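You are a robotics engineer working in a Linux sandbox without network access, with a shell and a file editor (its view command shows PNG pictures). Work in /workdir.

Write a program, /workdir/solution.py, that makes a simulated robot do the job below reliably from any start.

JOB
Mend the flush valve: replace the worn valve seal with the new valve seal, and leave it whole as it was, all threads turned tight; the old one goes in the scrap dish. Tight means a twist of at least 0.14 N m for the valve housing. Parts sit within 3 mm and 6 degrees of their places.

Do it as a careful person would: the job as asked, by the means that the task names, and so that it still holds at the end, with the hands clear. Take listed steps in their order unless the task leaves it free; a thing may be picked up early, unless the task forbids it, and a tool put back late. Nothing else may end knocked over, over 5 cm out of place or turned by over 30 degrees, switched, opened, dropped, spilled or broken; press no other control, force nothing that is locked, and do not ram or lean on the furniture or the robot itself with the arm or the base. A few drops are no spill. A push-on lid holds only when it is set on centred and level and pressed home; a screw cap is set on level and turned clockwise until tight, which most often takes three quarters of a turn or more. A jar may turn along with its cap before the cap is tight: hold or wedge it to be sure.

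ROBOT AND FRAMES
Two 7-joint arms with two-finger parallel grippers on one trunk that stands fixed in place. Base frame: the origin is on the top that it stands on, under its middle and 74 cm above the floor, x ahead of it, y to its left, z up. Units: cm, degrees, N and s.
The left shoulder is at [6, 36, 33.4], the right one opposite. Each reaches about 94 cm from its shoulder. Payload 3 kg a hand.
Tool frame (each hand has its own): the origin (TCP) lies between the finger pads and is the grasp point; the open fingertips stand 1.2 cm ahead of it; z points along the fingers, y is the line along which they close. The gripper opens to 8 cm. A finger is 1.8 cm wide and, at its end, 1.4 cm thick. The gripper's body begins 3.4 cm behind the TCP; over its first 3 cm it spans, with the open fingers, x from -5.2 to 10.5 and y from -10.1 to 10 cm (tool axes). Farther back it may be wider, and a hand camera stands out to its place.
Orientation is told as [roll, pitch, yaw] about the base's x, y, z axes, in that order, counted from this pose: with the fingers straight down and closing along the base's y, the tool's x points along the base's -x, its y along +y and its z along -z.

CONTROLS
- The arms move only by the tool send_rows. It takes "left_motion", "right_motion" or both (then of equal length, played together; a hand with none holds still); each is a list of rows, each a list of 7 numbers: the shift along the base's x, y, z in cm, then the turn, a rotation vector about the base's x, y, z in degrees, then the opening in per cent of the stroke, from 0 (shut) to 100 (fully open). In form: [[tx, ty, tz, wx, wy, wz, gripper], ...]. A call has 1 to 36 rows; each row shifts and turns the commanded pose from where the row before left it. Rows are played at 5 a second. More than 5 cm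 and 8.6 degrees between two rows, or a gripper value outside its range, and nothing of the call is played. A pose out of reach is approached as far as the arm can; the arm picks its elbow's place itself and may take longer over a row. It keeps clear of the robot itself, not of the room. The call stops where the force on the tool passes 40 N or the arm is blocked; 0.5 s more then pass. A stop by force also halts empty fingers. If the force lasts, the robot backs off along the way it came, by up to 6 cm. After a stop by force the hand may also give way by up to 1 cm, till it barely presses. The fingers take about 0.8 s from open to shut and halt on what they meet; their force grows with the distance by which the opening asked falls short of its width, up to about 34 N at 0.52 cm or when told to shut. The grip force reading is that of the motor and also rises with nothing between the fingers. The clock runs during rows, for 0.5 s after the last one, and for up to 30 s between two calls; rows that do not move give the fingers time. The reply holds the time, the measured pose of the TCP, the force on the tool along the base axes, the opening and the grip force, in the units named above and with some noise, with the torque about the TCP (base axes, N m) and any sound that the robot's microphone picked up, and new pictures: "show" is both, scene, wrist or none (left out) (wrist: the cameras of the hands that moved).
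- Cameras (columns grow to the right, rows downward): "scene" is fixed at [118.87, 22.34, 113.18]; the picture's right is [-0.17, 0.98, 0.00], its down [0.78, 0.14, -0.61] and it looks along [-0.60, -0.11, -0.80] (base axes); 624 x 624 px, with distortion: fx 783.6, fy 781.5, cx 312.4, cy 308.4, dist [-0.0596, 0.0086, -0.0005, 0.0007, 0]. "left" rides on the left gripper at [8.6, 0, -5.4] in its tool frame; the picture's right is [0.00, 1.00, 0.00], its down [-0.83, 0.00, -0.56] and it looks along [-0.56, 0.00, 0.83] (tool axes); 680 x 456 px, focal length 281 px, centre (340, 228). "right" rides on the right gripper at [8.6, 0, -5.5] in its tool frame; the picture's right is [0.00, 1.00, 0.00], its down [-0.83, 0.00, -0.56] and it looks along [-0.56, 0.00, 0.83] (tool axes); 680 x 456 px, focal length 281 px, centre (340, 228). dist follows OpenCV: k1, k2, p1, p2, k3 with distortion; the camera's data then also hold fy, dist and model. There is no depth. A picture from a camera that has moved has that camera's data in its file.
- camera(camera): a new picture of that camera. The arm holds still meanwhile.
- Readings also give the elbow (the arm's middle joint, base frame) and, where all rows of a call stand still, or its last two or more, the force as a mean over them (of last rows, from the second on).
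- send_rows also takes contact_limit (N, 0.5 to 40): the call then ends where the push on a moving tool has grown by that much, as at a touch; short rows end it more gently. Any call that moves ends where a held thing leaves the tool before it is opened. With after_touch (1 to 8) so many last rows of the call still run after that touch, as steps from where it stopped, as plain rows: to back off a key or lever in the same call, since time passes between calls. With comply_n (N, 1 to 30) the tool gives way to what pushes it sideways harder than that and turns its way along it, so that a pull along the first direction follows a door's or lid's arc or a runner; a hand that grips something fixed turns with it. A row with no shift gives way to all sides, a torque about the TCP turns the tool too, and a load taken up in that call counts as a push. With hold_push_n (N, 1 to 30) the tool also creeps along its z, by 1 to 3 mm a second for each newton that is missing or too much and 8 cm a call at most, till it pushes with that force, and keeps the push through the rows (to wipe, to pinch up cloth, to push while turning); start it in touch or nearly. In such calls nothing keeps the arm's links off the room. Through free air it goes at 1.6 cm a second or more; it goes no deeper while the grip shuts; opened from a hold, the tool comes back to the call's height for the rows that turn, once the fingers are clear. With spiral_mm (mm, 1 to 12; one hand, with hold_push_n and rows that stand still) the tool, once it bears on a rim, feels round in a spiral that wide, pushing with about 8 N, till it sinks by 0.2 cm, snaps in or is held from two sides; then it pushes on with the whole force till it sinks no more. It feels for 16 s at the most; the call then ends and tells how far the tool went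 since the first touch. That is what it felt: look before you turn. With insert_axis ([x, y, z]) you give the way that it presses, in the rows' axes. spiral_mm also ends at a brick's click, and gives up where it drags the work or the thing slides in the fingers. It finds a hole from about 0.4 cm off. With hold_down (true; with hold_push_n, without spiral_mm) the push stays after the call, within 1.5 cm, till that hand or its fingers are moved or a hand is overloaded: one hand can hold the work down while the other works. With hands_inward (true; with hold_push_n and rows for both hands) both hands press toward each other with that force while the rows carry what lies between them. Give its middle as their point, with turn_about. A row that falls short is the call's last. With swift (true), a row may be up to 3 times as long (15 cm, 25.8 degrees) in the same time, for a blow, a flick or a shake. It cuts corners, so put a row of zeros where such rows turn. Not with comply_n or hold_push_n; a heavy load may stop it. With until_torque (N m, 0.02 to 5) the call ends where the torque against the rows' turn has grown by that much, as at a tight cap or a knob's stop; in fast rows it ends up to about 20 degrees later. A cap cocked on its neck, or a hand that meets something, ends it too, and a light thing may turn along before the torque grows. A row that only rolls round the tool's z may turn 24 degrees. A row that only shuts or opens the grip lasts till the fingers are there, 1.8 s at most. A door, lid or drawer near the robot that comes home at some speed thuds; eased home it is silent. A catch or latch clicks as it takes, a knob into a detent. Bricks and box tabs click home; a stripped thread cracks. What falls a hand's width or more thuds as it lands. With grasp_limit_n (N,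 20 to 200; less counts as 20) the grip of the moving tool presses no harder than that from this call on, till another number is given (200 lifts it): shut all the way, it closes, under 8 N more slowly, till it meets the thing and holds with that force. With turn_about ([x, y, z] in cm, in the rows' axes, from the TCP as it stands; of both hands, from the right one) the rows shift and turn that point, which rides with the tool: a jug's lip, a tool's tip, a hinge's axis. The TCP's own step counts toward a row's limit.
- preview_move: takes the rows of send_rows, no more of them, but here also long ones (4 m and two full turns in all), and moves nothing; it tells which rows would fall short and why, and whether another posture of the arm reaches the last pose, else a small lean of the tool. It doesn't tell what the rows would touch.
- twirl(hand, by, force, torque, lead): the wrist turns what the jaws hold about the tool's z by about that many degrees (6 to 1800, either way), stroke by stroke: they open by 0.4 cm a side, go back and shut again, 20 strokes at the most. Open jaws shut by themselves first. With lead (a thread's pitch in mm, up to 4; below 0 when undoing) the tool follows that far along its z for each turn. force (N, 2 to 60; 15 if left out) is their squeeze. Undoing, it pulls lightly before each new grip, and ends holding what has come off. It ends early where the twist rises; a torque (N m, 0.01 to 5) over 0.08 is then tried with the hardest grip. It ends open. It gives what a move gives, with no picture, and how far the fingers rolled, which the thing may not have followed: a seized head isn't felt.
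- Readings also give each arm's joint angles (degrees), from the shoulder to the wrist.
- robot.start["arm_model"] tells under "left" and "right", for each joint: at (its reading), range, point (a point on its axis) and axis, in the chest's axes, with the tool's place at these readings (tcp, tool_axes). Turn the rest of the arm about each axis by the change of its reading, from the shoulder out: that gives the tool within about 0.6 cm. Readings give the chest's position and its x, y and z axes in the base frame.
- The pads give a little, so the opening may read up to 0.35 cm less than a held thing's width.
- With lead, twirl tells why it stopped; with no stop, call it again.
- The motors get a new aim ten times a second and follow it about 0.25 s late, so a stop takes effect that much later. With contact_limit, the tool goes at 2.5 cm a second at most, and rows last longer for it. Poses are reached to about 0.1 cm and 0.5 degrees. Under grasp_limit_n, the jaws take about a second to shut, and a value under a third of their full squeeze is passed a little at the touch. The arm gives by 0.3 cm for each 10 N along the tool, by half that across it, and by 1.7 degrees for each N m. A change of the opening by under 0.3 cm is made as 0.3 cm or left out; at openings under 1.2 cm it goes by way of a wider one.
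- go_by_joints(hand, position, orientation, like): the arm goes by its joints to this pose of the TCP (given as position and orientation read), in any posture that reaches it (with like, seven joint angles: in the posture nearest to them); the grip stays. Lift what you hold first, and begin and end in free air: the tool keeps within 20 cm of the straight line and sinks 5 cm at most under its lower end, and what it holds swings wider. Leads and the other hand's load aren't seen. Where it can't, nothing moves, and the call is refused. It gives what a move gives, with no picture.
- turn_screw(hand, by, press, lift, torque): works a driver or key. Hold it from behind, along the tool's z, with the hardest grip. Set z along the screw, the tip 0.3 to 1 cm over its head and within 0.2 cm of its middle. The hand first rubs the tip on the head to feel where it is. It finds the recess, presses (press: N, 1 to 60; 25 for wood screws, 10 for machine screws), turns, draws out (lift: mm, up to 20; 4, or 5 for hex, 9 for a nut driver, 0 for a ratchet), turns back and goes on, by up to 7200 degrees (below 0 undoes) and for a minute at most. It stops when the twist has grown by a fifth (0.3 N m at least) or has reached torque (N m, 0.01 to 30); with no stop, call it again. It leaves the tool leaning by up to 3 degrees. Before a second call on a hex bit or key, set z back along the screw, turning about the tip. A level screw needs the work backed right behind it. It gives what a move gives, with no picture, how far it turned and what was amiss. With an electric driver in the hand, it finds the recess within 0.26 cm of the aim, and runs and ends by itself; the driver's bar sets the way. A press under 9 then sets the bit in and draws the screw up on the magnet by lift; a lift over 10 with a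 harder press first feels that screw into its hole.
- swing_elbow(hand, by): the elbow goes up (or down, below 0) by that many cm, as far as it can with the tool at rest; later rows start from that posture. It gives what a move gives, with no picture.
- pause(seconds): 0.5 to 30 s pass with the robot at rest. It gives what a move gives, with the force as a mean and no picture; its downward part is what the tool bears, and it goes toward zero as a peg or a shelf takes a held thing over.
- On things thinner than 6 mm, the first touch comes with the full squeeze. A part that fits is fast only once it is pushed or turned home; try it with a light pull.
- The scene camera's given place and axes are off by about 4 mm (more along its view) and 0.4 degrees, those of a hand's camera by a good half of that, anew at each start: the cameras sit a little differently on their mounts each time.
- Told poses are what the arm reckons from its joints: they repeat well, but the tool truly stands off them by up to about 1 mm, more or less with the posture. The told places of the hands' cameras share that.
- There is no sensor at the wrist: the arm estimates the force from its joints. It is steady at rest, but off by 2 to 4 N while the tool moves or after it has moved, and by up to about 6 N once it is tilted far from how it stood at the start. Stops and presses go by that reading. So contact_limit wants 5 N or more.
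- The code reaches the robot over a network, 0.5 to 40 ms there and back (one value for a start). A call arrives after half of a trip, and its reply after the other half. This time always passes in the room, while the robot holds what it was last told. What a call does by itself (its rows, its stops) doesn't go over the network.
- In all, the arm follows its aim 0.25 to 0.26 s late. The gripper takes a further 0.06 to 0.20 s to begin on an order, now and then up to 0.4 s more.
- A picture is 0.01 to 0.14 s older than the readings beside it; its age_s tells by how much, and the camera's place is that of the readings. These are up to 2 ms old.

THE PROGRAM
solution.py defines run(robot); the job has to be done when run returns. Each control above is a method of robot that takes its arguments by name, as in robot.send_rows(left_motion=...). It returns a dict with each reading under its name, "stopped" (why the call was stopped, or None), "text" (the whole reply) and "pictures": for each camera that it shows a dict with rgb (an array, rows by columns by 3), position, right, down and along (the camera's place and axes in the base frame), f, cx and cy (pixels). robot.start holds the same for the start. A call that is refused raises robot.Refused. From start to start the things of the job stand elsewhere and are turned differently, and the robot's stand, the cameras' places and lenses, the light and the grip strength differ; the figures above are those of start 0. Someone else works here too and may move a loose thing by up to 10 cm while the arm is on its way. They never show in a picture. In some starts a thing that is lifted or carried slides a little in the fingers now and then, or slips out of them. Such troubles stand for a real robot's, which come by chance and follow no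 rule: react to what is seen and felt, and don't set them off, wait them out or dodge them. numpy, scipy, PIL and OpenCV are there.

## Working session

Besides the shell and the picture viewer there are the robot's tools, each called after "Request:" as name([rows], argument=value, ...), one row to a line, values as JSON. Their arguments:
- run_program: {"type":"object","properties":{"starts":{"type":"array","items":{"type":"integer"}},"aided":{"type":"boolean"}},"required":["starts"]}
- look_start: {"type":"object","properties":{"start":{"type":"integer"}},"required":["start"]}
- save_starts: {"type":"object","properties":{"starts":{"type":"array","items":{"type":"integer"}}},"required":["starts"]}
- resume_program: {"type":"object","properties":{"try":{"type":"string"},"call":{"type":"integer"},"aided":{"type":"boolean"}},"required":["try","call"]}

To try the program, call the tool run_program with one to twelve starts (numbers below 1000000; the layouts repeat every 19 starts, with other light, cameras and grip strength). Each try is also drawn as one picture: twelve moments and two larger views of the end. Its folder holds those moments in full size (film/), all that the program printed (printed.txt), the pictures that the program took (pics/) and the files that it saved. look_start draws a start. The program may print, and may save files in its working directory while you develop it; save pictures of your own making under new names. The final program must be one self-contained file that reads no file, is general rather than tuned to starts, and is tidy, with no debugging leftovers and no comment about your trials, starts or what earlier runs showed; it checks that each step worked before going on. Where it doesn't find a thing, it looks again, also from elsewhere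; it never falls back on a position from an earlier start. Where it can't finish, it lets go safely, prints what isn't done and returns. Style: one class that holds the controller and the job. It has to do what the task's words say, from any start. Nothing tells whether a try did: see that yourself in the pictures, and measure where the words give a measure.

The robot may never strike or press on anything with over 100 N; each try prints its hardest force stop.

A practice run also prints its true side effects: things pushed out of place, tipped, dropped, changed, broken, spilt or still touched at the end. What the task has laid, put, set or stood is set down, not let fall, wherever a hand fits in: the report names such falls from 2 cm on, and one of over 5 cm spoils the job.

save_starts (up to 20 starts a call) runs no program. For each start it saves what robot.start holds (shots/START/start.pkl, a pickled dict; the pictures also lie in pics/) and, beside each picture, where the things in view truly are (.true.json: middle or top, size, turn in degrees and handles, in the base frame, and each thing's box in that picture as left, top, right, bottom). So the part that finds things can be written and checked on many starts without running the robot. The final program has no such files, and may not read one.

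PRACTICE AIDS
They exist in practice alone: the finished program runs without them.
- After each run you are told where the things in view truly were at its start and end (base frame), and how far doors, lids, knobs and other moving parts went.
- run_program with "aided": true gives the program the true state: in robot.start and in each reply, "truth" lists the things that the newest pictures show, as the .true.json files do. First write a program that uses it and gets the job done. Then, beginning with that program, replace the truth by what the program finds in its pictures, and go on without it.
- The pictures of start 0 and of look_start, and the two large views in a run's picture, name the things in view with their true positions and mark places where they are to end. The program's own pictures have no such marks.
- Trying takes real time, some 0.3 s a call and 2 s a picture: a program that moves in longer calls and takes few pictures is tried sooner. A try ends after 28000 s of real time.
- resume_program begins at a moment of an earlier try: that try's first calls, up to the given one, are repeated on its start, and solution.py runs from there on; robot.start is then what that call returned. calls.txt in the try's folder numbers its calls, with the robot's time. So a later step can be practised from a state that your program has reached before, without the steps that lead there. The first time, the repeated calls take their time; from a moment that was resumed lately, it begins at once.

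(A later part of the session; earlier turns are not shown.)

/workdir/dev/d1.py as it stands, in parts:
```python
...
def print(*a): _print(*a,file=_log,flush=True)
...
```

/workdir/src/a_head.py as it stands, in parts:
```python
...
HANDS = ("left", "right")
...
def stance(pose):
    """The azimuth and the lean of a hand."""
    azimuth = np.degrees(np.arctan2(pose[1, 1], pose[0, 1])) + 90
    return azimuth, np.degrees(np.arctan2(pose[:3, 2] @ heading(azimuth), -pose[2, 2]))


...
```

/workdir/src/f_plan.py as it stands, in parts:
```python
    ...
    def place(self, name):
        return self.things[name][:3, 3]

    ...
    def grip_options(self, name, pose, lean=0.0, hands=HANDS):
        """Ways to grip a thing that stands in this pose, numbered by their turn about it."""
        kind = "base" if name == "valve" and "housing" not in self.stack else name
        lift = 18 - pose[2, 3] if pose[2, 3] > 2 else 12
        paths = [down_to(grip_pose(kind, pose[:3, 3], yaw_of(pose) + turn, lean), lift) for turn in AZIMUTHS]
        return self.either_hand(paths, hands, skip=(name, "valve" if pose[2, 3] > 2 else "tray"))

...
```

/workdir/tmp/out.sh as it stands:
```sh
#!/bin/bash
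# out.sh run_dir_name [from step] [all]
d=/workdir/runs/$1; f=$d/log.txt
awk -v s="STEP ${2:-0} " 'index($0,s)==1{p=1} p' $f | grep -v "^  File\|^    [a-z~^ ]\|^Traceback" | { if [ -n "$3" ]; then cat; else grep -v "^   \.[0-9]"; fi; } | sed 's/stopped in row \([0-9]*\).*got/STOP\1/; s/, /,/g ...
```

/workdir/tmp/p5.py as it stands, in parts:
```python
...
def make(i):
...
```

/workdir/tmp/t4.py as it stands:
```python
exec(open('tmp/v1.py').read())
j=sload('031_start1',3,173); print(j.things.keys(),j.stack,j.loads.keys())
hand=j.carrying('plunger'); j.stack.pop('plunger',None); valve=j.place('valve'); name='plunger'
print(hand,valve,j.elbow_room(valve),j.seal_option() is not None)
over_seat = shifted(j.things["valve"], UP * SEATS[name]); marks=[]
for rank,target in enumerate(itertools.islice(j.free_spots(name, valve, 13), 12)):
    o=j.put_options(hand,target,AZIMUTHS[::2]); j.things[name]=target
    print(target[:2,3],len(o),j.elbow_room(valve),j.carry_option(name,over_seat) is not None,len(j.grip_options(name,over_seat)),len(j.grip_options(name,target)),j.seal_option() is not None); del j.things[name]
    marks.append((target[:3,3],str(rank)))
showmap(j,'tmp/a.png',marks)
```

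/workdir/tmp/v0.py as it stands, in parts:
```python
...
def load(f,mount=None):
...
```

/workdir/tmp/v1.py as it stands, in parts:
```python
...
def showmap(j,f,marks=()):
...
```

```bash
cd /workdir && W=230 tmp/out.sh 031_start7 4 all | head -75
```

```text
STEP 4 pull the worn seal off call 162 t 264.0
 .163 271s r 32 p[49.15,-17.63,22.48] o[-0.2,44.7,-135.0] f[-0.7,2.1,4.8] tz-0.09 w3.31 
 spot#164 valve 2 [ 49.41 -17.17 0. ] 96.3 err [0.01 0.13 0. ] yaw 97.0 tilt 0
 .165 273s r 2 p[49.15,-17.64,22.47] o[-0.2,44.7,-135.0] f[-0.5,2.0,4.8] tz-0.09 w6.23 
 .166 274s r 4 p[49.06,-17.59,16.83] o[0.5,44.9,-134.5] f[-0.3,2.5,3.8] tz-0.15 w6.23 
 spot#167 valve 2 [ 49.41 -17.18 0. ] 96.3 err [0.01 0.12 0. ] yaw 97.0 tilt 0
 .168 275s r 3 p[49.08,-17.52,15.75] o[0.1,45.3,-135.3] f[-0.2,2.5,4.9] tz-0.15 w6.23 
 .169 281s r 24 {'contact_limit': 8} p[49.03,-17.48,5.45] o[-0.3,45.1,-135.1] f[-3.0,3.4,4.7] tz-0.36 w6.23 
 .170 282s r 3 {'contact_limit': 7} p[49.09,-17.54,4.87] o[0.0,44.6,-134.8] f[-1.7,3.1,4.9] tz-0.24 w6.23 
 .171 284s r 2 p[49.07,-17.56,4.9] o[-0.1,44.6,-134.8] f[-1.8,2.9,4.2] tz-0.21 w4.28 
 .172 291s l 35 p[57.93,-8.91,22.04] o[23.8,90.0,68.6] f[-0.1,0.0,1.9] tz-0.19 w7.2 
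 .173 292s l 2 p[57.94,-8.9,22.05] o[7.6,90.0,52.4] f[0.0,0.1,1.8] tz-0.19 w2.81 
 .174 294s l 6 p[57.95,-8.69,12.96] o[19.0,90.0,64.2] f[-1.0,1.0,3.1] tz-0.05 w2.81 
 .175 296s l 5 p[52.8,-13.72,12.92] o[8.6,90.0,53.8] f[-1.7,0.4,2.3] tz-0.1 w2.81 
 .176 298s l 11 {'contact_limit': 8} p[49.72,-16.92,12.92] o[-10.2,90.0,34.5] f[0.2,1.5,1.9] tz-0.14 w2.81 
 .177 300s l 2 p[49.69,-16.89,12.94] o[-107.2,90.0,-62.5] f[-2.0,3.4,3.2] tz-0.2 w0.76 
 .178 306s r 30 p[49.15,-17.57,10.26] o[-0.1,44.4,-134.9] f[-0.1,-0.1,-5.8] tz-0.03 w4.28 
 .179 308s r 4 p[49.16,-17.52,10.01] o[0.0,44.6,-134.7] f[0.3,-0.2,1.5] tz0.06 w4.28 
 .180 309s r 3 p[49.15,-17.54,9.97] o[0.1,44.8,-134.6] f[0.7,1.6,7.7] tz0.06 w4.28 
 .181 310s r 3 p[49.14,-17.55,9.97] o[0.0,44.6,-134.8] f[-0.7,1.3,4.5] tz0.08 w4.28 
 .182 311s r 2 p[49.14,-17.56,9.97] o[0.0,44.6,-134.8] f[-0.5,1.7,4.9] tz0.07 w4.28 
 .183 312s l 2 p[49.74,-16.86,12.88] o[178.4,89.9,-137.0] f[-2.4,0.6,1.7] tz0.01 w1.66 
 .184 314s l 9 p[57.92,-8.66,12.86] o[142.2,90.0,-172.7] f[-2.4,0.2,3.0] tz0.02 w1.66 
 .185 315s l 2 p[57.92,-8.66,12.85] o[141.7,90.0,-173.3] f[-2.4,0.2,3.1] tz0.02 w2.74 
 .186 317s l 4 p[57.83,-8.71,7.06] o[173.4,90.0,-141.7] f[-1.2,1.0,2.2] tz-0.2 w2.74 
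 .187 318s l 5 p[52.85,-13.74,7.0] o[-158.3,90.0,-113.3] f[-0.6,2.1,1.9] tz-0.05 w2.74 
 .188 321s l 11 {'contact_limit': 8} p[49.7,-16.92,7.01] o[178.4,90.0,-136.6] f[0.3,2.6,1.8] tz-0.11 w2.74 
 .189 322s l 2 p[49.69,-16.91,7.01] o[-162.9,90.0,-118.0] f[0.0,3.0,2.4] tz-0.15 w0.76 
 .190 330s r 36 p[49.06,-17.73,16.24] o[0.2,44.3,-135.0] f[5.7,1.6,-22.4] tz-0.32 w4.28 
 .191 332s r 6 p[49.09,-17.52,18.02] o[0.0,44.7,-134.9] f[-0.9,3.5,3.5] tz-0.49 w1.19 stopped in row 6 (right hand): the held thing left the tool; the commanded pose is now the measured one
Setback: the right hand was stopped at its work: stopped in row 6 (right hand): the held thing left the tool; the commanded pose is now the measured one
 .192 333s l 3 p[49.69,-16.9,6.76] o[177.1,90.0,-138.0] f[-0.8,2.3,-1.2] tz-0.03 w0.76 
 .193 334s l 3 p[49.7,-16.9,6.65] o[179.2,90.0,-135.9] f[-1.3,2.2,-0.5] tz0.03 w0.76 
 .194 335s l 2 p[49.7,-16.9,6.64] o[180.0,90.0,-135.1] f[-1.8,2.5,0.7] tz0.1 w2.34 
 .195 338s l 9 p[57.94,-8.75,6.58] o[137.3,90.0,-177.8] f[-2.3,0.7,2.7] tz-0.04 w2.34 
 .196 340s l 10 p[57.99,-8.75,19.05] o[157.7,90.0,-157.4] f[-1.5,1.0,0.1] tz-0.01 w2.34 
 .197 341s r 2 p[49.08,-17.52,18.0] o[0.0,44.6,-134.9] f[-0.9,3.2,3.6] tz-0.47 w1.58 
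 .198 349s l 35 p[24.95,65.99,45.93] o[-0.4,0.0,15.1] f[0.3,-0.4,-0.8] tz-0.14 w2.34 
 .199 351s r 5 p[49.05,-17.47,22.55] o[0.2,45.3,-134.6] f[-1.5,2.8,5.0] tz-0.14 w1.58 
 spot#200 valve 2 [ 49.72 -16.81 0. ] 82.1 err [0.02 0.19 0. ] yaw 82.0 tilt 0
 .201 352s r 2 p[49.04,-17.47,22.54] o[0.2,45.3,-134.6] f[-1.3,3.1,4.7] tz-0.14 w6.23 
 .202 354s r 4 p[49.41,-17.16,16.72] o[0.2,44.7,-135.1] f[-0.4,3.0,4.0] tz-0.19 w6.23 
 spot#203 valve 2 [ 49.74 -16.87 0. ] 82.0 err [0.04 0.13 0. ] yaw 82.0 tilt 0
 .204 355s r 2 p[49.36,-17.31,15.88] o[-0.2,45.1,-135.4] f[-0.5,4.1,4.4] tz-0.13 w6.23 
 .205 358s r 13 {'contact_limit': 8} p[49.37,-17.21,10.56] o[-0.2,45.0,-135.0] f[-2.1,2.4,4.5] tz-0.03 w6.23 
 .206 359s r 3 {'contact_limit': 7} p[49.36,-17.19,10.03] o[-0.2,45.1,-134.9] f[-0.3,3.9,6.3] tz-0.07 w6.23 
 .207 361s r 2 p[49.36,-17.17,9.99] o[-0.1,45.1,-134.9] f[0.1,3.8,5.6] tz-0.17 w0.76 
Setback: the right hand has missed the worn seal
 .208 362s r 2 p[49.36,-17.17,9.99] o[-0.1,45.1,-134.9] f[0.2,3.9,4.4] tz-0.18 w2.38 
 .209 364s r 8 p[49.38,-17.17,18.93] o[-0.1,45.0,-134.9] f[-1.3,3.1,0.2] tz-0.26 w2.38 
 .210 366s r 4 p[49.39,-17.2,22.49] o[0.1,44.7,-135.1] f[-2.3,3.3,1.8] tz-0.27 w2.38 
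 spot#211 valve 2 NOT FOUND (array([ 49.7,-17.1, 10.4]),82.0,4)
 spot#211 valve 14 NOT FOUND (array([ 49.7,-17.1, 10.4]),82.0,4)
 POSTURE right [ 16.5 -7.3 11.3 149. 112.5 14. 55.5] -> [-32. -38. 39. 137. 58. 64. 103.]
 .212 367s r 4 p[49.41,-17.23,34.04] o[0.0,44.7,-135.2] f[0.2,4.0,0.8] tz-0.2 w2.38 
 .213 369s r 0 {'hand': 'right','position': [49.73729840894054,-16.86805143013892,44.0],'orientation': [6.561162944338835e-15,34.00000000000001,-120.00000000000001],'like': [-31.51348889780439,-37.85241804923047,39.332575424175694
 .214 370s r 2 p[49.7,-16.83,44.01] o[-0.5,34.0,-120.3] f[-1.1,2.4,3.8] tz-0.22 w2.38 
 -> True [-29.4 -36.8 37.9 136.7 56.7 63.3 104. ]
 spot#215 valve 23 NOT FOUND (array([ 50. ,-16.5, 31.6]),99.0,6)
 .216 373s r 10 p[64.74,-16.91,43.94] o[0.2,33.8,-74.8] f[-1.3,2.8,1.4] tz-0.08 w2.38 
 spot#217 valve 31 NOT FOUND (array([ 64.8,-16.2, 31.7]),144.0,5)
 .218 376s r 10 p[49.73,-1.86,34.02] o[0.3,34.1,-29.8] f[-1.3,0.9,0.9] tz-0.26 w2.38 
 spot#219 valve 39 NOT FOUND (array([49.3,-1.4,21.5]),-169.0,6)
 .220 379s r 12 p[49.75,-31.84,44.06] o[-0.1,33.8,-60.0] f[0.4,3.3,2.1] tz0.02 w2.38 
 spot#221 valve 47 NOT FOUND (array([ 49.4,-31.1, 31.5]),162.0,5)
 .222 383s r 13 p[37.74,-16.89,43.92] o[0.0,34.2,14.9] f[1.1,-0.6,-0.1] tz-0.26 w2.38 
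 spot#223 valve 55 [40.58 25.91 0. ] 55.9 err [ 3.68 42.91 -31.5 ] yaw -123.0 tilt 4
 .224 388s r 18 p[40.58,25.91,24.2] o[-0.2,-0.1,115.9] f[-0.4,0.4,-1.8] tz-0.06 w2.38 
 spot#225 valve 2 NOT FOUND (array([41.3,24.5,11.2]),-20.0,4)
 spot#225 valve 14 NOT FOUND (array([41.3,24.5,11.2]),-20.0,4)
 .226 391s r 11 p[40.62,25.9,34.07] o[0.1,34.1,164.9] f[0.7,0.3,-0.6] tz0.06 w2.38 
 spot#227 valve 23 NOT FOUND (array([41.2,25.8,20.9]),29.0,8)
 .228 393s r 7 p[55.64,25.93,33.91] o[-0.1,34.0,-180.0] f[-1.2,1.8,-0.9] tz-0.1 w2.38 
 spot#229 valve 31 NOT FOUND (array([55.4,26. ,20. ]),45.0,16)
 .230 396s r 9 p[40.49,40.98,34.0] o[0.4,33.9,-135.0] f[0.9,1.4,1.5] tz-0.08 w2.38 
```

```bash
cd /workdir && W=230 tmp/out.sh 031_start0 4 all | head -75; sed -i 's/,173)/,171)/' tmp/t4.py; python3 tmp/t4.py
```

```text
STEP 4 pull the worn seal off call 166 t 278.0
 .167 286s r 36 p[29.06,-65.97,44.38] o[-0.2,-0.3,1.1] f[-1.1,0.1,-0.6] tz0.11 w3.37 
 .168 288s r 4 p[24.97,-66.04,45.8] o[-0.2,-0.2,0.2] f[0.3,-0.7,0.1] tz0.18 w3.37 
 .169 293s l 24 p[40.4,6.71,22.51] o[0.0,45.0,55.1] f[0.3,-0.7,1.1] tz0.32 w5.68 
 spot#170 valve 2 [40.13 6.23 0. ] 66.1 err [ 0.03 -0.07 0. ] yaw 66.0 tilt 0
 .171 294s l 2 p[40.41,6.72,22.51] o[0.0,45.0,55.1] f[0.3,-0.7,1.2] tz0.32 w6.17 
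 .172 296s l 4 p[40.41,6.6,16.88] o[0.0,45.0,55.1] f[-0.6,-0.7,1.4] tz0.31 w6.17 
 spot#173 valve 2 [40.15 6.27 0. ] 66.1 err [ 0.05 -0.03 0. ] yaw 66.0 tilt 0
 .174 297s l 3 p[40.4,6.71,15.8] o[0.0,45.0,55.1] f[-0.3,-0.6,2.3] tz0.35 w6.17 
 .175 302s l 24 {'contact_limit': 8} p[40.41,6.69,5.4] o[0.0,45.0,55.1] f[-0.8,0.0,2.8] tz0.38 w6.17 
 .176 304s l 3 {'contact_limit': 7} p[40.41,6.69,4.92] o[0.0,45.0,54.6] f[-0.5,-0.5,1.3] tz0.36 w6.17 
 .177 305s l 2 p[40.41,6.68,4.93] o[0.0,45.0,54.6] f[-0.4,-0.3,1.2] tz0.32 w4.26 
 .178 311s r 24 p[37.07,-5.3,22.07] o[-94.9,89.8,159.8] f[-1.1,0.1,-1.7] tz-0.12 w3.37 
 .179 312s r 2 p[37.08,-5.31,22.07] o[-93.3,89.9,161.4] f[-0.9,0.6,-1.7] tz-0.11 w2.77 
 .180 314s r 6 p[37.01,-5.31,12.98] o[-125.3,90.0,130.0] f[-0.9,0.3,-1.8] tz-0.18 w2.77 
 .181 315s r 5 p[38.87,1.54,12.88] o[-146.3,89.8,108.5] f[-0.8,0.4,-4.3] tz-0.21 w2.77 
 .182 318s r 12 {'contact_limit': 8} p[40.1,5.95,12.86] o[11.3,89.8,-93.9] f[-0.7,0.8,-2.6] tz-0.1 w2.77 
 .183 320s r 2 p[40.05,5.97,12.87] o[82.5,90.0,-22.5] f[-3.8,0.8,-1.0] tz-0.14 w0.73 
 .184 326s l 30 p[40.47,6.73,10.16] o[0.0,44.7,54.8] f[2.8,-0.5,-11.8] tz0.32 w4.26 
 .185 328s l 5 p[40.52,6.66,9.87] o[-0.1,45.0,54.5] f[0.3,-0.9,1.1] tz0.38 w4.26 
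 .186 328s l 2 p[40.52,6.67,9.87] o[-0.1,45.0,54.6] f[0.3,-0.9,1.2] tz0.38 w4.26 
 .187 330s r 2 p[40.07,5.97,12.83] o[111.9,89.8,6.8] f[-1.0,-0.3,-2.2] tz-0.03 w1.62 
 .188 332s r 9 p[37.02,-5.31,12.93] o[89.9,89.8,-14.7] f[-2.2,0.4,-2.5] tz-0.31 w1.62 
 .189 333s r 2 p[37.02,-5.3,12.93] o[90.8,89.8,-13.9] f[-2.2,0.3,-2.6] tz-0.31 w2.74 
 .190 334s r 4 p[37.07,-5.35,6.98] o[-130.8,90.0,124.2] f[-0.5,0.8,-2.5] tz0.01 w2.74 
 .191 336s r 5 p[38.87,1.56,7.01] o[-106.6,90.0,148.4] f[-1.8,0.7,-4.7] tz-0.3 w2.74 
 .192 339s r 11 {'contact_limit': 8} p[40.09,5.82,7.04] o[-107.9,90.0,147.1] f[-0.8,1.8,-3.1] tz-0.1 w2.74 
 .193 340s r 2 p[40.04,5.84,7.05] o[-109.1,90.0,146.0] f[-3.9,1.6,-1.1] tz-0.06 w0.73 
 .194 348s l 36 p[40.45,6.69,17.03] o[0.0,45.0,54.6] f[-1.0,0.0,-2.2] tz0.31 w4.26 
 .195 350s l 6 p[40.4,6.67,17.8] o[0.0,45.0,54.6] f[0.0,-0.5,-2.7] tz0.22 w4.26 
 .196 351s l 4 p[40.49,6.67,17.56] o[0.0,45.0,54.6] f[-0.8,0.0,-0.7] tz0.32 w4.26 
 .197 352s l 3 p[40.51,6.67,17.39] o[0.0,45.0,54.6] f[-0.8,-0.3,0.2] tz0.28 w4.26 
 .198 353s l 3 p[40.51,6.66,17.28] o[0.0,45.0,54.6] f[-1.0,0.5,0.9] tz0.32 w4.26 
 .199 354s l 2 p[40.51,6.66,17.28] o[0.0,45.0,54.6] f[-0.9,0.5,0.8] tz0.31 w4.26 
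 .200 355s r 2 p[40.09,5.82,7.02] o[-119.8,90.0,135.2] f[-0.8,0.3,-4.1] tz-0.18 w1.62 
 .201 358s r 9 p[37.09,-5.26,6.97] o[-129.5,90.0,125.5] f[-1.8,0.7,-3.1] tz-0.23 w1.62 
 .202 359s l 4 p[40.44,6.67,20.48] o[0.0,45.0,54.6] f[-1.7,0.5,-1.0] tz0.33 w4.26 
 .203 360s r 2 p[37.1,-5.34,6.96] o[-121.4,90.0,133.6] f[-2.1,0.6,-3.7] tz-0.25 w1.62 
 .204 362s r 10 p[36.99,-5.31,18.99] o[-102.4,90.0,152.5] f[-1.5,-0.3,-3.1] tz-0.21 w1.62 
STEP 5 lay the worn seal in the scrap dish call 204 t 362.5
 .205 368s r 24 p[25.04,-66.0,46.08] o[0.0,0.3,-14.9] f[-0.4,0.1,0.6] tz-0.01 w1.62 
 .206 371s l 13 p[53.64,25.38,13.9] o[-0.1,45.1,55.4] f[-0.9,0.6,0.8] tz0.3 w4.26 
 check#207 worn seal [53.39 24.97 12.37] up [-0. 0.] err [ 0.19 0.37 -0.03] yaw 67 58.0 tilt 0
 spot#207 dish 2 [53.28 24.63 0. ] -8.1 err [-0.02 -0.07 0. ] yaw 82.0 tilt 0
 check#208 worn seal [53.39 24.97 12.37] up [-0. 0.] err [ 0.19 0.37 -0.03] yaw 67 58.0 tilt 0
 .209 373s l 6 p[54.11,25.9,4.99] o[-0.1,45.1,55.4] f[-1.1,0.3,2.0] tz0.45 w4.26 
 .210 375s l 6 {'contact_limit': 8} p[54.1,25.85,2.92] o[-0.1,45.1,55.4] f[-0.4,-0.4,1.7] tz0.3 w4.26 
 .211 377s l 14 {'contact_limit': 5} p[54.15,25.88,1.93] o[0.4,44.8,55.8] f[-0.5,0.1,1.1] tz0.32 w4.26 STOP10
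 .212 378s l 2 p[54.15,25.88,1.94] o[0.3,44.8,55.7] f[-0.8,0.1,1.1] tz0.32 w5.87 
 .213 380s l 7 p[54.13,25.83,13.91] o[0.4,44.8,55.8] f[-1.6,0.0,-1.1] tz0.37 w5.87 
 spot#214 worn seal 2 [54.16 24.92 0.4 ] 67.0 err [0.06 0.02 0. ] yaw 57.0 tilt 0
STEP 6 put the new seal on call 214 t 380.4
 POSTURE left [-26. 25. 27.1 121.1 27.6 66.2 39. ] -> [ 33. 19. 46. 129. -14. 58. 15.]
 .215 384s l 13 p[54.06,25.8,58.01] o[0.4,44.8,55.8] f[-1.1,0.8,-1.0] tz0.38 w5.87 
 .216 386s l 0 {'hand': 'left','position': [14.362393606728924,-9.404679400654258,58.0],'orientation': [-3.924543470082881e-16,20.0,-75.00000000000003],'like': [27.21354346383384,2.0113598546236746,53.07339663483794,77.43108459812
 .217 390s l 13 p[14.43,-9.38,13.8] o[0.1,19.9,-75.1] f[1.5,0.6,0.5] tz0.09 w5.87 
 -> True [ 25.5 22.9 54. 129.2 -19.5 59.2 18.7]
 spot#218 seal 2 [14.19 -9.18 0.4 ] 0.0 err [-0.01 0.02 0. ] yaw 34.0 tilt 0
 .219 391s l 2 p[14.42,-9.38,13.8] o[0.1,19.9,-75.1] f[1.6,0.6,0.4] tz0.1 w6.17 
 .220 392s l 6 p[14.25,-9.42,4.8] o[0.1,20.1,-75.0] f[0.6,0.7,2.7] tz0.0 w6.17 
 spot#221 seal 2 [14.2 -9.17 0.4 ] 0.0 err [-0. 0.03 0. ] yaw 34.0 tilt 0
 .222 394s l 3 p[14.26,-9.41,3.83] o[0.1,20.1,-75.0] f[0.8,0.2,3.5] tz0.07 w6.17 
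 .223 395s l 5 {'contact_limit': 8} p[14.32,-9.42,2.46] o[-0.4,20.1,-74.7] f[1.3,0.7,1.8] tz0.09 w6.17 
 .224 397s l 4 {'contact_limit': 7} p[14.2,-9.47,1.92] o[0.1,20.1,-75.0] f[0.5,0.5,1.1] tz0.1 w6.17 
 .225 398s l 2 p[14.2,-9.48,1.92] o[0.1,20.1,-75.0] f[0.5,0.4,1.1] tz0.1 w3.63 
 learn#226 seal [14.1 -9.12 0.4 ] up [ 0. -0.] err [-0. 0.08 -0. ] yaw 0 33.0 tilt 0
 .227 400s l 7 p[14.16,-9.43,13.88] o[0.2,19.9,-75.1] f[0.2,-0.6,-1.4] tz-0.08 w3.63 
 .228 405s l 11 p[39.11,-15.35,13.56] o[0.0,20.0,-75.1] f[0.4,-0.8,0.9] tz-0.07 w3.63 
 check#229 seal [ 39.02 -15. 12.02] up [0. 0.] err [0.02 0.1 0.02] yaw 0 33.0 tilt 0
 .230 407s l 6 p[39.08,-15.37,4.54] o[0.0,20.0,-75.1] f[0.5,0.0,1.8] tz0.03 w3.63 
 .231 408s l 6 {'contact_limit': 8} p[39.07,-15.39,2.6] o[0.0,20.0,-75.1] f[0.0,-0.4,1.6] tz0.01 w3.63 
 .232 411s l 14 {'contact_limit': 5} p[39.09,-15.36,1.49] o[0.0,20.0,-75.1] f[0.6,-0.3,3.5] tz0.16 w3.63 STOP9
 .233 412s l 2 p[39.09,-15.36,1.48] o[0.0,20.0,-75.1] f[0.5,-0.4,3.2] tz0.17 w5.64 
 .234 414s l 7 p[39.06,-15.31,13.52] o[0.1,20.4,-75.1] f[0.1,-1.1,-1.9] tz0.08 w5.64 
 spot#235 seal 2 [ 39. -15.04 0. ] -0.1 err [-0. 0.06 0. ] yaw 33.0 tilt 0
dict_keys(['valve', 'seal', 'dish', 'tray', 'button', 'housing']) {'plunger': 4.8, 'worn seal': 3.4, 'base': 0.0} dict_keys(['left', 'right'])
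right [31.9  -0.75  0.  ] 2.3619683853825655 True
[51.  3.] 12 -1.0 True 37 48 True
[57.  0.] 12 -1.0 True 37 48 True
[63.  0.] 12 -1.0 True 37 48 True
[48.  9.] 12 -1.0 True 37 46 True
[ 27. -36.] 0 2.3619683853825655 False 37 0 True
[48. -3.] 12 -1.0 True 37 48 True
[69.  6.] 12 -1.0 True 37 48 True
[57. -6.] 12 -1.0 True 37 48 True
[57.  6.] 12 -1.0 True 37 48 True
[54. 42.] 0 2.3619683853825655 True 37 9 True
[-12.  15.] 0 2.3619683853825655 False 37 0 True
[63.  6.] 12 -1.0 True 37 48 True
```

View /workdir/tmp/a.png

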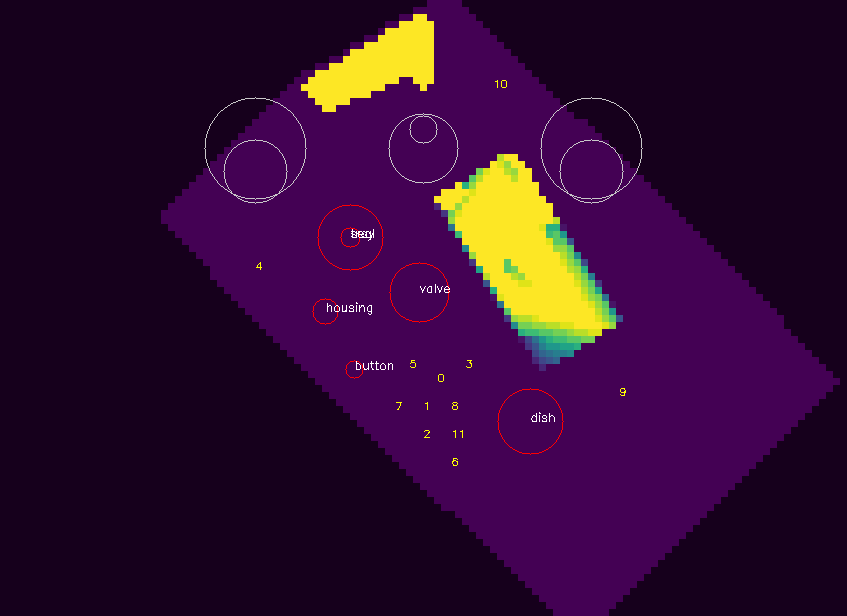

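```bash
cd /workdir && ls runs/031_start1 | head -30; python3 tmp/p5.py
```

```text
calls.txt
film
film.png
log.txt
pics
printed.txt
solution.py
state_0.pkl
state_1.pkl
state_2.pkl
state_3.pkl
v005.pkl
v007.pkl
v009.pkl
v012.pkl
v014.pkl
v016.pkl
v019.pkl
v022.pkl
v029.pkl
v036.pkl
v043.pkl
v049.pkl
v053.pkl
v056.pkl
v067.pkl
v078.pkl
v086.pkl
v096.pkl
v106.pkl
0 V [41.49  8.83] room 1.7 | butt H right 120 7.6 3.0 | worn H right 60 1.7 3.7 | seal left lean 20 m 1.6 direct None t 1.1
1 V [33.93 -1.08] room 2.2 | butt H right 135 4.9 3.0 | worn H left 195 2.2 2.7 | seal left lean 0 m 0.8 direct left t 1.0
2 V [ 8.94 19.14] room -1.0 | butt - | worn - | seal right lean 40 m 2.0 direct None t 0.4
3 V [42.96  8.61] room 0.6 | butt H right 150 4.2 2.9 | worn H right 75 3.1 0.6 | seal left lean 0 m 0.2 direct left t 1.1
4 V [40.2  -4.89] room 2.9 | butt H right 120 8.2 5.7 | worn H left 210 2.9 4.3 | seal left lean 0 m 0.8 direct left t 1.1
5 V [ 6.61 16.7 ] room -1.0 | butt - | worn - | seal left lean 40 m 0.8 direct None t 0.5
6 V [42.47 -4.53] room 2.3 | butt H right 120 8.2 6.0 | worn H right 90 4.3 2.3 | seal left lean 0 m 1.9 direct left t 1.2
7 V [ 48.98 -17.73] room 2.5 | butt H left 240 6.1 5.2 | worn H right 135 2.5 3.2 | seal right lean 0 m 2.7 direct right t 1.1
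8 V [53.01  8.9 ] room 2.9 | butt H right 120 7.0 3.0 | worn H right 60 2.9 3.6 | seal left lean 0 m 2.3 direct left t 1.1
9 V [35.45  3.44] room 0.1 | butt H right 135 6.1 0.1 | worn H right 75 1.0 0.8 | seal left lean 20 m 2.2 direct None t 1.1
10 V [40.92  5.85] room 2.8 | butt H right 120 8.3 3.0 | worn H right 75 3.2 2.8 | seal left lean 0 m 0.0 direct left t 1.2
11 V [ 52.63 -14.69] room 2.8 | butt H left 240 5.8 7.4 | worn H right 120 2.8 4.8 | seal right lean 0 m 3.0 direct right t 1.0
12 V [38.75 10.48] room -1.0 | butt H right 135 7.8 1.2 | worn - | seal left lean 0 m 0.1 direct None t 1.0
13 V [43.87  1.02] room 2.7 | butt H right 120 6.4 4.2 | worn H right 90 5.1 2.7 | seal left lean 20 m 2.1 direct None t 1.1
14 V [48.18 -7.82] room 4.8 | butt H left 255 8.1 7.5 | worn H left 285 4.8 6.1 | seal right lean 0 m 3.1 direct right t 1.3
15 V [21.44 17.55] room -1.0 | butt - | worn - | seal left lean 55 m 0.6 direct None t 0.5
16 V [ 49.79 -15.32] room 3.5 | butt H right 120 3.5 4.1 | worn H right 120 3.5 4.7 | seal right lean 0 m 1.8 direct right t 1.0
17 V [53.45  8.1 ] room 2.8 | butt H right 105 7.2 3.1 | worn H right 60 2.8 4.1 | seal left lean 0 m 2.8 direct left t 1.0
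18 V [27.75  3.73] room -1.0 | butt - | worn - | seal left lean 20 m 1.3 direct None t 0.8
```

```bash
cd /workdir && ls shots/1/pics surv/1; python3 - <<'E'
import cv2,numpy as np,glob
ims=[]
for i in (1,2,7,14,15,18):
    f=glob.glob(f'shots/{i}/pics/*scene*.png')[0]; im=cv2.imread(f); cv2.putText(im,str(i),(10,30),0,1,(0,255,0),2); ims.append(im)
cv2.imwrite('tmp/a.png',np.vstack([np.hstack(ims[:3]),np.hstack(ims[3:])]))
E
```

```text
shots/1/pics:
000_left.json
000_left.png
000_left.true.json
000_right.json
000_right.png
000_right.true.json
000_scene.json
000_scene.png
000_scene.true.json

surv/1:
calls.txt
film
film.png
left0.pkl
left1.pkl
left2.pkl
pics
printed.txt
right0.pkl
right1.pkl
right2.pkl
scene.pkl
solution.py
```

View /workdir/tmp/a.png

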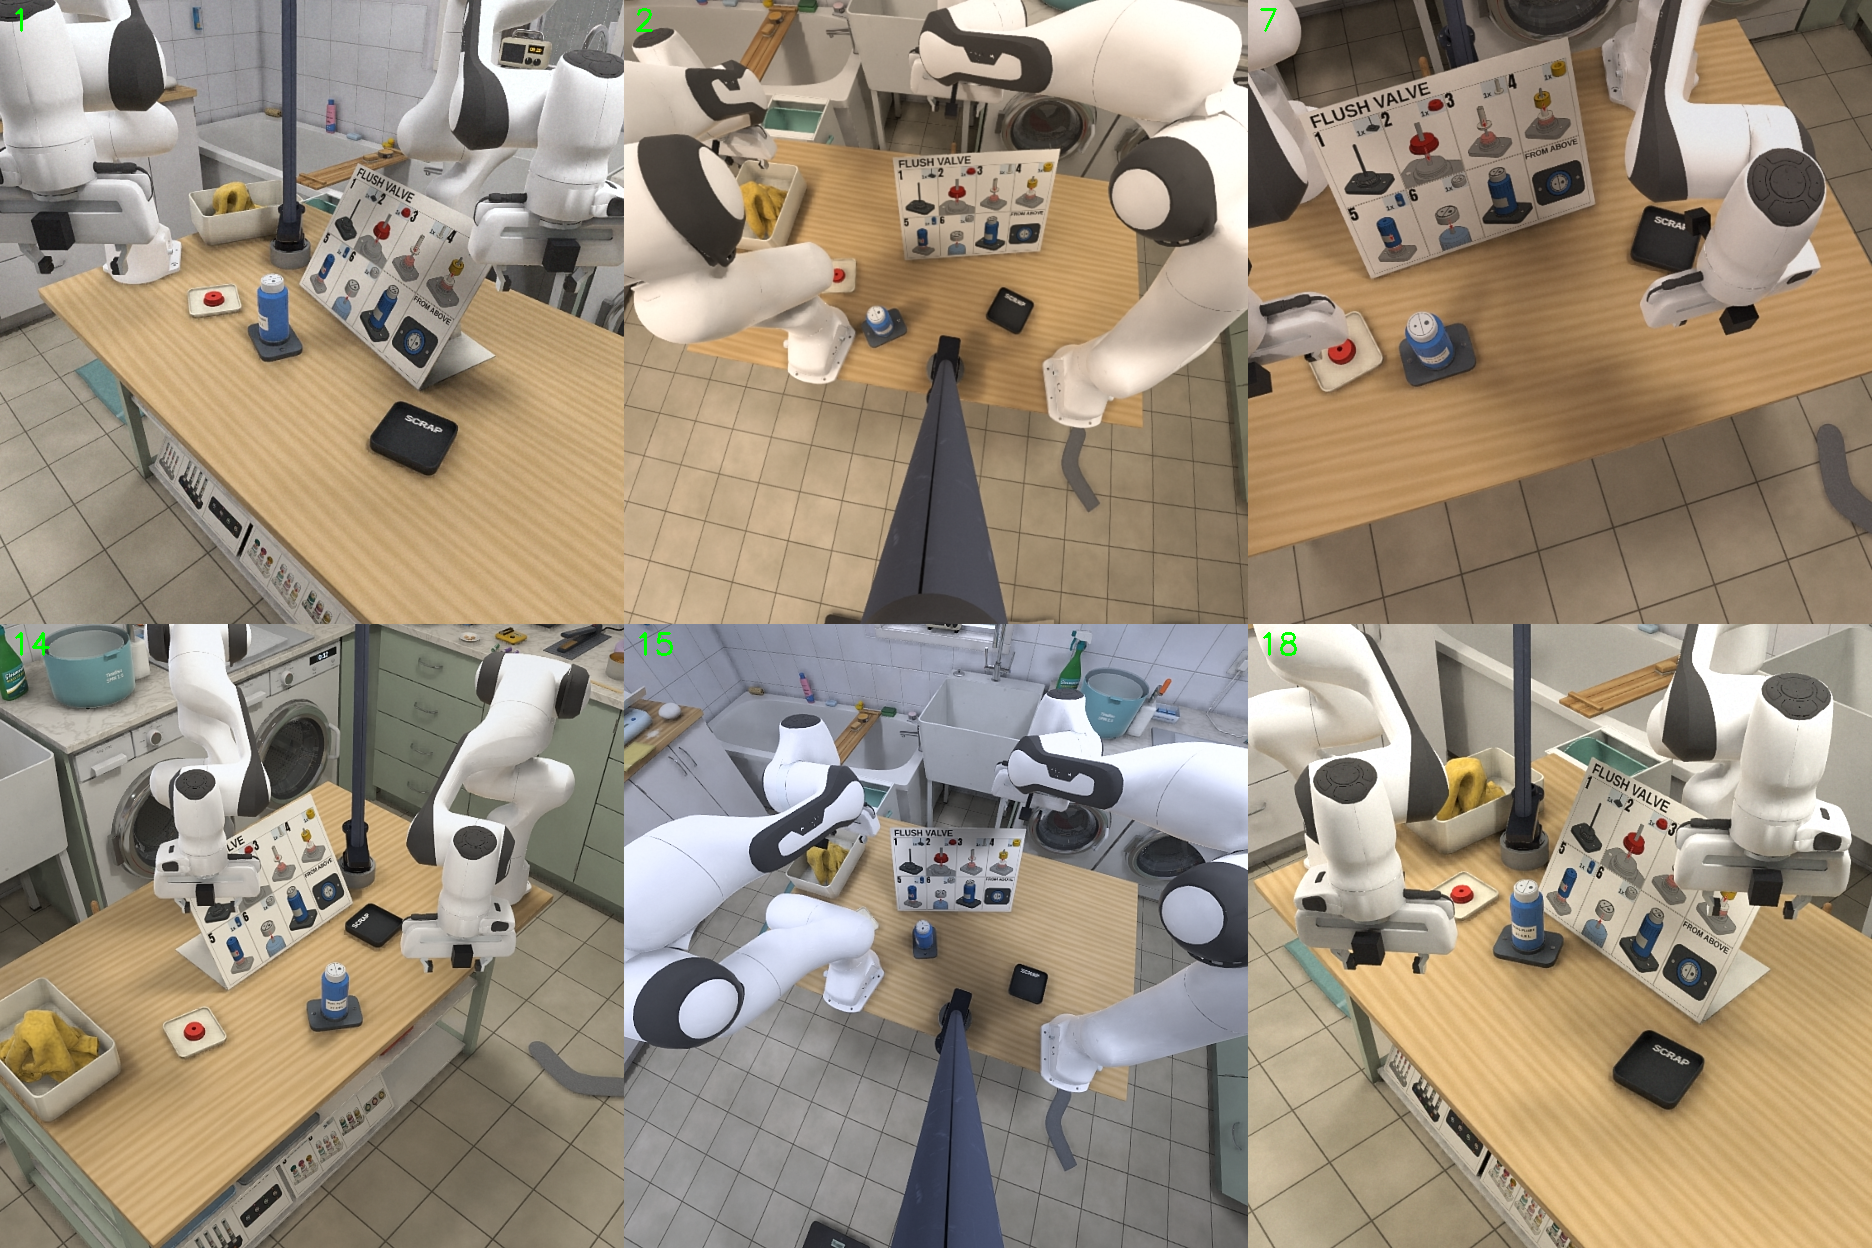

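```bash
cd /workdir && W=330 tmp/out.sh 031_start2 1 all | head -40; cat runs/031_start2/printed.txt | head -20; python3 - <<'E'
import pickle
s=pickle.load(open('shots/2/start.pkl','rb'))
print(s['arm_model']['right']['range'],s['arm_model']['left']['range'])
E
```

```text
STEP 1 pull the button off call 17 t 32.8
 POSTURE right [-12. -46. -31.8 133.6 -22.1 87.8 -34.5] -> [ 2. 35. 84. 131. -41. 40. -193.]
 -> False [-12. -46. -31.8 133.6 -22.1 87.8 -34.5]
 .18 44s r 15 p[45.0,-30.04,46.09] o[-0.1,0.1,59.8] f[-0.8,-0.6,2.3] tz0.02 w8.0 head pan,tilt: [9.6,71.6]
 POSTURE right [ 21.6 -30.4 -10.1 129.2 -5.3 80.8 -46.1] -> [ 2. 35. 84. 131. -41. 40. -193.]
 -> False [ 21.6 -30.4 -10.1 129.2 -5.3 80.8 -46.1]
 .19 45s r 4 p[45.02,-30.04,45.95] o[-0.1,0.1,59.8] f[-1.4,0.4,1.1] tz0.07 w8.0 head pan,tilt: [9.6,71.6]
 POSTURE right [ 21.6 -30.4 -10.1 129.4 -5.3 80.7 -46. ] -> [ 2. 35. 84. 131. -41. 40. -193.]
 -> False [ 21.6 -30.4 -10.1 129.4 -5.3 80.7 -46. ]
 .20 46s r 4 p[44.99,-29.94,46.07] o[0.2,-0.3,60.3] f[-1.6,0.3,2.8] tz0.02 w8.0 head pan,tilt: [9.6,71.6]
 POSTURE right [ 21.8 -30.5 -10.3 129.3 -4.9 80.8 -46.6] -> [ 2. 35. 84. 131. -41. 40. -193.]
 -> False [ 21.8 -30.5 -10.3 129.3 -4.9 80.8 -46.6]
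 .21 48s r 4 p[45.0,-30.01,45.98] o[-0.1,0.1,59.8] f[-1.4,1.8,2.2] tz0.14 w8.0 head pan,tilt: [9.6,71.6]
Setback: the right hand does not get to its work
 POSTURE right [ 21.6 -30.4 -10. 129.4 -5.3 80.7 -46. ] -> [ 2. 35. 84. 131. -41. 40. -193.]
 -> False [ 21.6 -30.4 -10. 129.4 -5.3 80.7 -46. ]
 .22 54s r 4 p[45.0,-30.0,45.98] o[-0.1,0.1,60.3] f[-0.6,2.0,2.5] tz0.04 w8.0 head pan,tilt: [9.6,71.6]
 POSTURE right [ 21.7 -30.5 -10.1 129.4 -5.3 80.7 -46.5] -> [ 2. 35. 84. 131. -41. 40. -193.]
 -> False [ 21.7 -30.5 -10.1 129.4 -5.3 80.7 -46.5]
 .23 56s r 4 p[45.01,-30.01,45.98] o[0.2,-0.3,59.8] f[-0.1,1.3,0.8] tz0.02 w8.0 head pan,tilt: [9.6,71.6]
 POSTURE right [ 23.1 -30.6 -11.4 129.4 -5.5 80.7 -45.7] -> [ 2. 35. 84. 131. -41. 40. -193.]
 -> False [ 23.1 -30.6 -11.4 129.4 -5.5 80.7 -45.7]
 .24 57s r 4 p[45.01,-30.01,46.07] o[-0.1,0.1,59.8] f[1.6,-1.1,1.7] tz0.17 w8.0 head pan,tilt: [9.6,71.6]
 POSTURE right [ 23. -30.5 -11.1 129.2 -5.9 80.9 -45.5] -> [ 2. 35. 84. 131. -41. 40. -193.]
 -> False [ 23. -30.5 -11.1 129.2 -5.9 80.9 -45.5]
 .25 59s r 4 p[45.0,-30.01,45.95] o[-0.1,0.1,60.3] f[-0.6,0.4,0.8] tz0.11 w8.0 head pan,tilt: [9.6,71.6]
Setback: the right hand does not get to its work
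 POSTURE right [ 23.1 -30.6 -11.2 129.4 -5.9 80.7 -45.9] -> [ 2. 35. 84. 131. -41. 40. -193.]
 -> False [ 23.1 -30.6 -11.2 129.4 -5.9 80.7 -45.9]
 .26 65s r 4 p[45.0,-30.02,45.95] o[-0.1,0.1,60.3] f[-0.7,0.5,0.6] tz0.11 w8.0 head pan,tilt: [9.6,71.6]
 POSTURE right [ 23.1 -30.6 -11.2 129.4 -5.9 80.7 -45.9] -> [ 2. 35. 84. 131. -41. 40. -193.]
 -> False [ 23.1 -30.6 -11.2 129.4 -5.9 80.7 -45.9]
 .27 67s r 4 p[45.0,-29.94,46.04] o[0.2,-0.3,59.8] f[0.3,-0.5,1.8] tz-0.1 w8.0 head pan,tilt: [9.6,71.6]
 POSTURE right [ 23.1 -30.6 -11.3 129.2 -5.4 80.8 -45.6] -> [ 2. 35. 84. 131. -41. 40. -193.]
 -> False [ 23.1 -30.6 -11.3 129.2 -5.4 80.8 -45.6]
 .28 68s r 4 p[45.0,-30.02,46.04] o[-0.1,0.1,59.8] f[0.1,-0.1,1.3] tz-0.01 w8.0 head pan,tilt: [9.6,71.6]
 POSTURE right [ 23. -30.5 -11.1 129.2 -5.9 80.9 -45.5] -> [ 2. 35. 84. 131. -41. 40. -193.]
 -> False [ 23. -30.5 -11.1 129.2 -5.9 80.9 -45.5]
 .29 69s r 4 p[45.03,-29.99,45.96] o[-0.1,0.1,59.8] f[-0.6,0.0,1.8] tz-0.02 w8.0 head pan,tilt: [9.6,71.6]
Setback: the right hand does not get to its work
FAILED pull the button off
[[-164.0, 164.0], [-99.0, 99.0], [-164.0, 164.0], [6.0, 174.0], [-164.0, 164.0], [-33.0, 179.0], [-209.0, 119.0]] [[-164.0, 164.0], [-99.0, 99.0], [-164.0, 164.0], [6.0, 174.0], [-164.0, 164.0], [-33.0, 179.0], [-209.0, 119.0]]
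```

```bash
cd /workdir && cat > tmp/t5.py <<'E'
exec(open('tmp/p5.py').read().split("if __name__")[0])
for i in (2,5,15,18,12,9):
    j=make(i); print(i,j.place('valve'))
    for lean in (0,15,30,45,60):
        for h in HANDS:
            o=j.grip_options('valve',j.things['valve'],lean,(h,))
            if o: print('  lean',lean,h,len(o),[(round(stance(x['path'][0])[0]),round(x['margin'],1),np.round(x['trace'][0]).astype(int).tolist()) for x in o[:2]])
    showmap(j,f'tmp/map{i}.png') if 'showmap' in globals() else 0
E
python3 tmp/t5.py
```

```text
2 [ 8.94 19.14  0.  ]
  lean 15 right 1 [(125, np.float64(0.5), [2, 35, 84, 131, -41, 40, -193])]
  lean 30 right 3 [(140, np.float64(1.0), [4, 17, 80, 136, 21, 26, 103]), (125, np.float64(1.2), [-4, 41, 84, 138, -47, 23, -193])]
  lean 45 left 5 [(140, np.float64(0.4), [26, -38, 37, 164, 27, 97, -1]), (155, np.float64(0.0), [12, -47, 45, 166, 37, 103, -1])]
  lean 45 right 5 [(140, np.float64(1.0), [54, 4, 26, 135, 70, 39, 63]), (95, np.float64(1.0), [7, 23, 70, 132, -128, 3, -81])]
  lean 60 left 3 [(155, np.float64(1.6), [21, -24, 31, 161, 28, 101, 7]), (170, np.float64(0.7), [6, -32, 39, 165, 37, 104, 7])]
  lean 60 right 2 [(155, np.float64(1.8), [51, 12, 22, 129, 71, 60, 47]), (140, np.float64(0.9), [11, 14, 66, 136, 81, 41, 47])]
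5 [ 6.61 16.7   0.  ]
  lean 0 right 1 [(-70, np.float64(0.5), [10, 68, 96, 124, -68, 83, 23])]
  lean 15 right 1 [(110, np.float64(0.5), [3, 88, 100, 133, -88, 83, -153])]
  lean 30 left 1 [(110, np.float64(0.0), [134, -61, -56, 165, -28, 90, 47])]
  lean 30 right 2 [(95, np.float64(1.0), [-7, 24, 88, 143, -68, 15, -137]), (110, np.float64(0.1), [-7, 33, 87, 143, -62, 17, -161])]
  lean 60 left 1 [(170, np.float64(1.1), [-9, -47, 61, 163, 49, 117, -1])]
  lean 60 right 1 [(170, np.float64(0.3), [34, 15, 40, 127, 56, 66, 47])]
15 [21.44 17.55  0.  ]
  lean 0 right 15 [(-83, np.float64(3.5), [39, 10, 36, 123, -8, 49, -17]), (-23, np.float64(3.6), [62, 9, 12, 123, -2, 48, -81])]
  lean 15 left 5 [(142, np.float64(0.4), [-9, -70, 59, 164, 47, 91, -33]), (127, np.float64(0.1), [-2, -64, 56, 165, 41, 84, -41])]
  lean 15 right 12 [(187, np.float64(3.2), [66, 12, 4, 118, 15, 58, 55]), (202, np.float64(2.0), [46, 15, 26, 115, 6, 62, 47])]
  lean 30 left 8 [(127, np.float64(2.1), [-6, -48, 58, 157, 28, 87, -33]), (142, np.float64(1.1), [28, -29, 19, 159, 11, 79, -1])]
  lean 30 right 10 [(67, np.float64(3.1), [11, 6, 58, 141, -44, 8, -137]), (82, np.float64(5.1), [-8, 17, 75, 141, -48, 9, -153])]
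  lean 45 left 7 [(97, np.float64(3.5), [51, -17, 12, 153, -12, 86, -17]), (112, np.float64(4.0), [52, -15, 6, 151, -7, 88, -9])]
  lean 45 right 8 [(127, np.float64(3.3), [59, 5, 8, 134, 71, 39, 63]), (67, np.float64(3.5), [32, 7, 35, 131, -126, 4, -57])]
  lean 60 left 6 [(112, np.float64(5.0), [13, -4, 45, 143, -7, 99, -9]), (97, np.float64(4.2), [12, -9, 53, 146, -12, 96, -17])]
  lean 60 right 4 [(127, np.float64(3.7), [2, 13, 62, 135, 82, 41, 47]), (112, np.float64(5.0), [-7, 14, 76, 138, 103, 28, 39])]
18 [27.75  3.73  0.  ]
  lean 0 right 5 [(-72, np.float64(1.8), [9, -13, 52, 143, 14, 45, -57]), (-27, np.float64(1.4), [28, -10, 34, 144, 8, 45, -97])]
  lean 15 right 2 [(183, np.float64(0.4), [-8, -8, 65, 137, 23, 58, 39]), (93, np.float64(0.3), [132, -43, -77, 149, -53, 42, -177])]
  lean 30 left 8 [(168, np.float64(1.7), [1, -6, 46, 137, 22, 74, 23]), (123, np.float64(1.1), [33, -1, 23, 132, 0, 78, -1])]
  lean 30 right 7 [(183, np.float64(1.3), [6, 4, 47, 130, 21, 69, 39]), (93, np.float64(2.2), [37, -15, 27, 155, 63, 23, 95])]
  lean 45 left 9 [(168, np.float64(4.0), [39, 5, 6, 129, 22, 87, 23]), (153, np.float64(4.0), [51, 7, -3, 125, 15, 91, 15])]
  lean 45 right 9 [(168, np.float64(4.0), [41, 6, 6, 129, 38, 76, 39]), (138, np.float64(3.9), [-16, -9, 62, 143, 62, 65, 47])]
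  lean 60 left 9 [(168, np.float64(4.1), [28, 14, 14, 121, 23, 99, 23]), (153, np.float64(5.3), [43, 17, 3, 115, 16, 105, 15])]
  lean 60 right 9 [(168, np.float64(4.1), [6, 16, 38, 125, 38, 83, 39]), (153, np.float64(5.3), [13, 8, 28, 133, 52, 78, 39])]
12 [38.75 10.48  0.  ]
  lean 0 right 20 [(-24, np.float64(3.2), [3, 17, 54, 120, -18, 51, -89]), (-39, np.float64(3.4), [0, 18, 57, 120, -19, 51, -73])]
  lean 15 left 10 [(156, np.float64(1.9), [4, -8, 33, 139, 8, 62, 7]), (171, np.float64(2.8), [91, -13, -55, 140, -4, 60, 31])]
  lean 15 right 20 [(171, np.float64(2.8), [34, 15, 18, 114, 10, 59, 55]), (186, np.float64(1.9), [53, 16, -2, 111, 12, 64, 39])]
  lean 30 left 9 [(126, np.float64(4.0), [18, 3, 23, 128, -8, 79, -9]), (141, np.float64(4.0), [47, 3, -9, 127, 0, 79, -1])]
  lean 30 right 11 [(171, np.float64(4.8), [35, 20, 13, 107, 21, 72, 47]), (186, np.float64(2.8), [32, 24, 19, 101, 13, 79, 39])]
  lean 45 left 9 [(171, np.float64(5.8), [38, 11, -8, 119, 16, 93, 15]), (141, np.float64(6.9), [41, 14, -3, 116, 0, 96, -1])]
  lean 45 right 11 [(171, np.float64(5.8), [47, 26, -5, 98, 36, 88, 39]), (186, np.float64(3.5), [50, 32, -6, 89, 29, 97, 31])]
  lean 60 left 11 [(81, np.float64(4.2), [33, 14, 24, 123, -39, 97, -25]), (171, np.float64(6.0), [29, 21, -1, 109, 18, 107, 15])]
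  lean 60 right 11 [(171, np.float64(6.0), [38, 34, 1, 91, 41, 100, 39]), (156, np.float64(7.1), [19, 29, 22, 104, 42, 84, 47])]
9 [35.45  3.44  0.  ]
  lean 0 right 18 [(-73, np.float64(3.3), [-11, -4, 64, 136, 5, 45, -57]), (-58, np.float64(3.9), [-16, -5, 70, 136, 6, 46, -73])]
  lean 15 left 9 [(182, np.float64(2.1), [59, -5, -15, 138, 11, 58, 39]), (122, np.float64(1.6), [-36, -21, 82, 134, 18, 65, -25])]
  lean 15 right 19 [(197, np.float64(3.6), [-19, 14, 71, 126, -4, 62, 39]), (212, np.float64(2.5), [-20, 18, 74, 124, -13, 65, 31])]
  lean 30 left 12 [(152, np.float64(3.3), [16, 7, 29, 124, 5, 79, 15]), (167, np.float64(3.3), [23, 5, 19, 126, 13, 76, 23])]
  lean 30 right 12 [(212, np.float64(3.0), [47, 15, 3, 112, 8, 82, 15]), (197, np.float64(4.5), [55, 13, -8, 115, 17, 79, 23])]
  lean 45 left 13 [(182, np.float64(6.3), [8, 12, 29, 121, 21, 85, 31]), (167, np.float64(6.2), [20, 15, 20, 116, 14, 91, 23])]
  lean 45 right 13 [(197, np.float64(5.7), [42, 22, 3, 104, 19, 95, 23]), (212, np.float64(3.5), [43, 25, 5, 99, 10, 99, 15])]
  lean 60 left 13 [(197, np.float64(6.2), [26, 14, 4, 121, 38, 93, 31]), (167, np.float64(8.6), [23, 24, 16, 106, 18, 105, 23])]
  lean 60 right 12 [(182, np.float64(7.4), [32, 27, 8, 102, 30, 102, 31]), (197, np.float64(6.2), [41, 32, 2, 93, 23, 111, 23])]
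```

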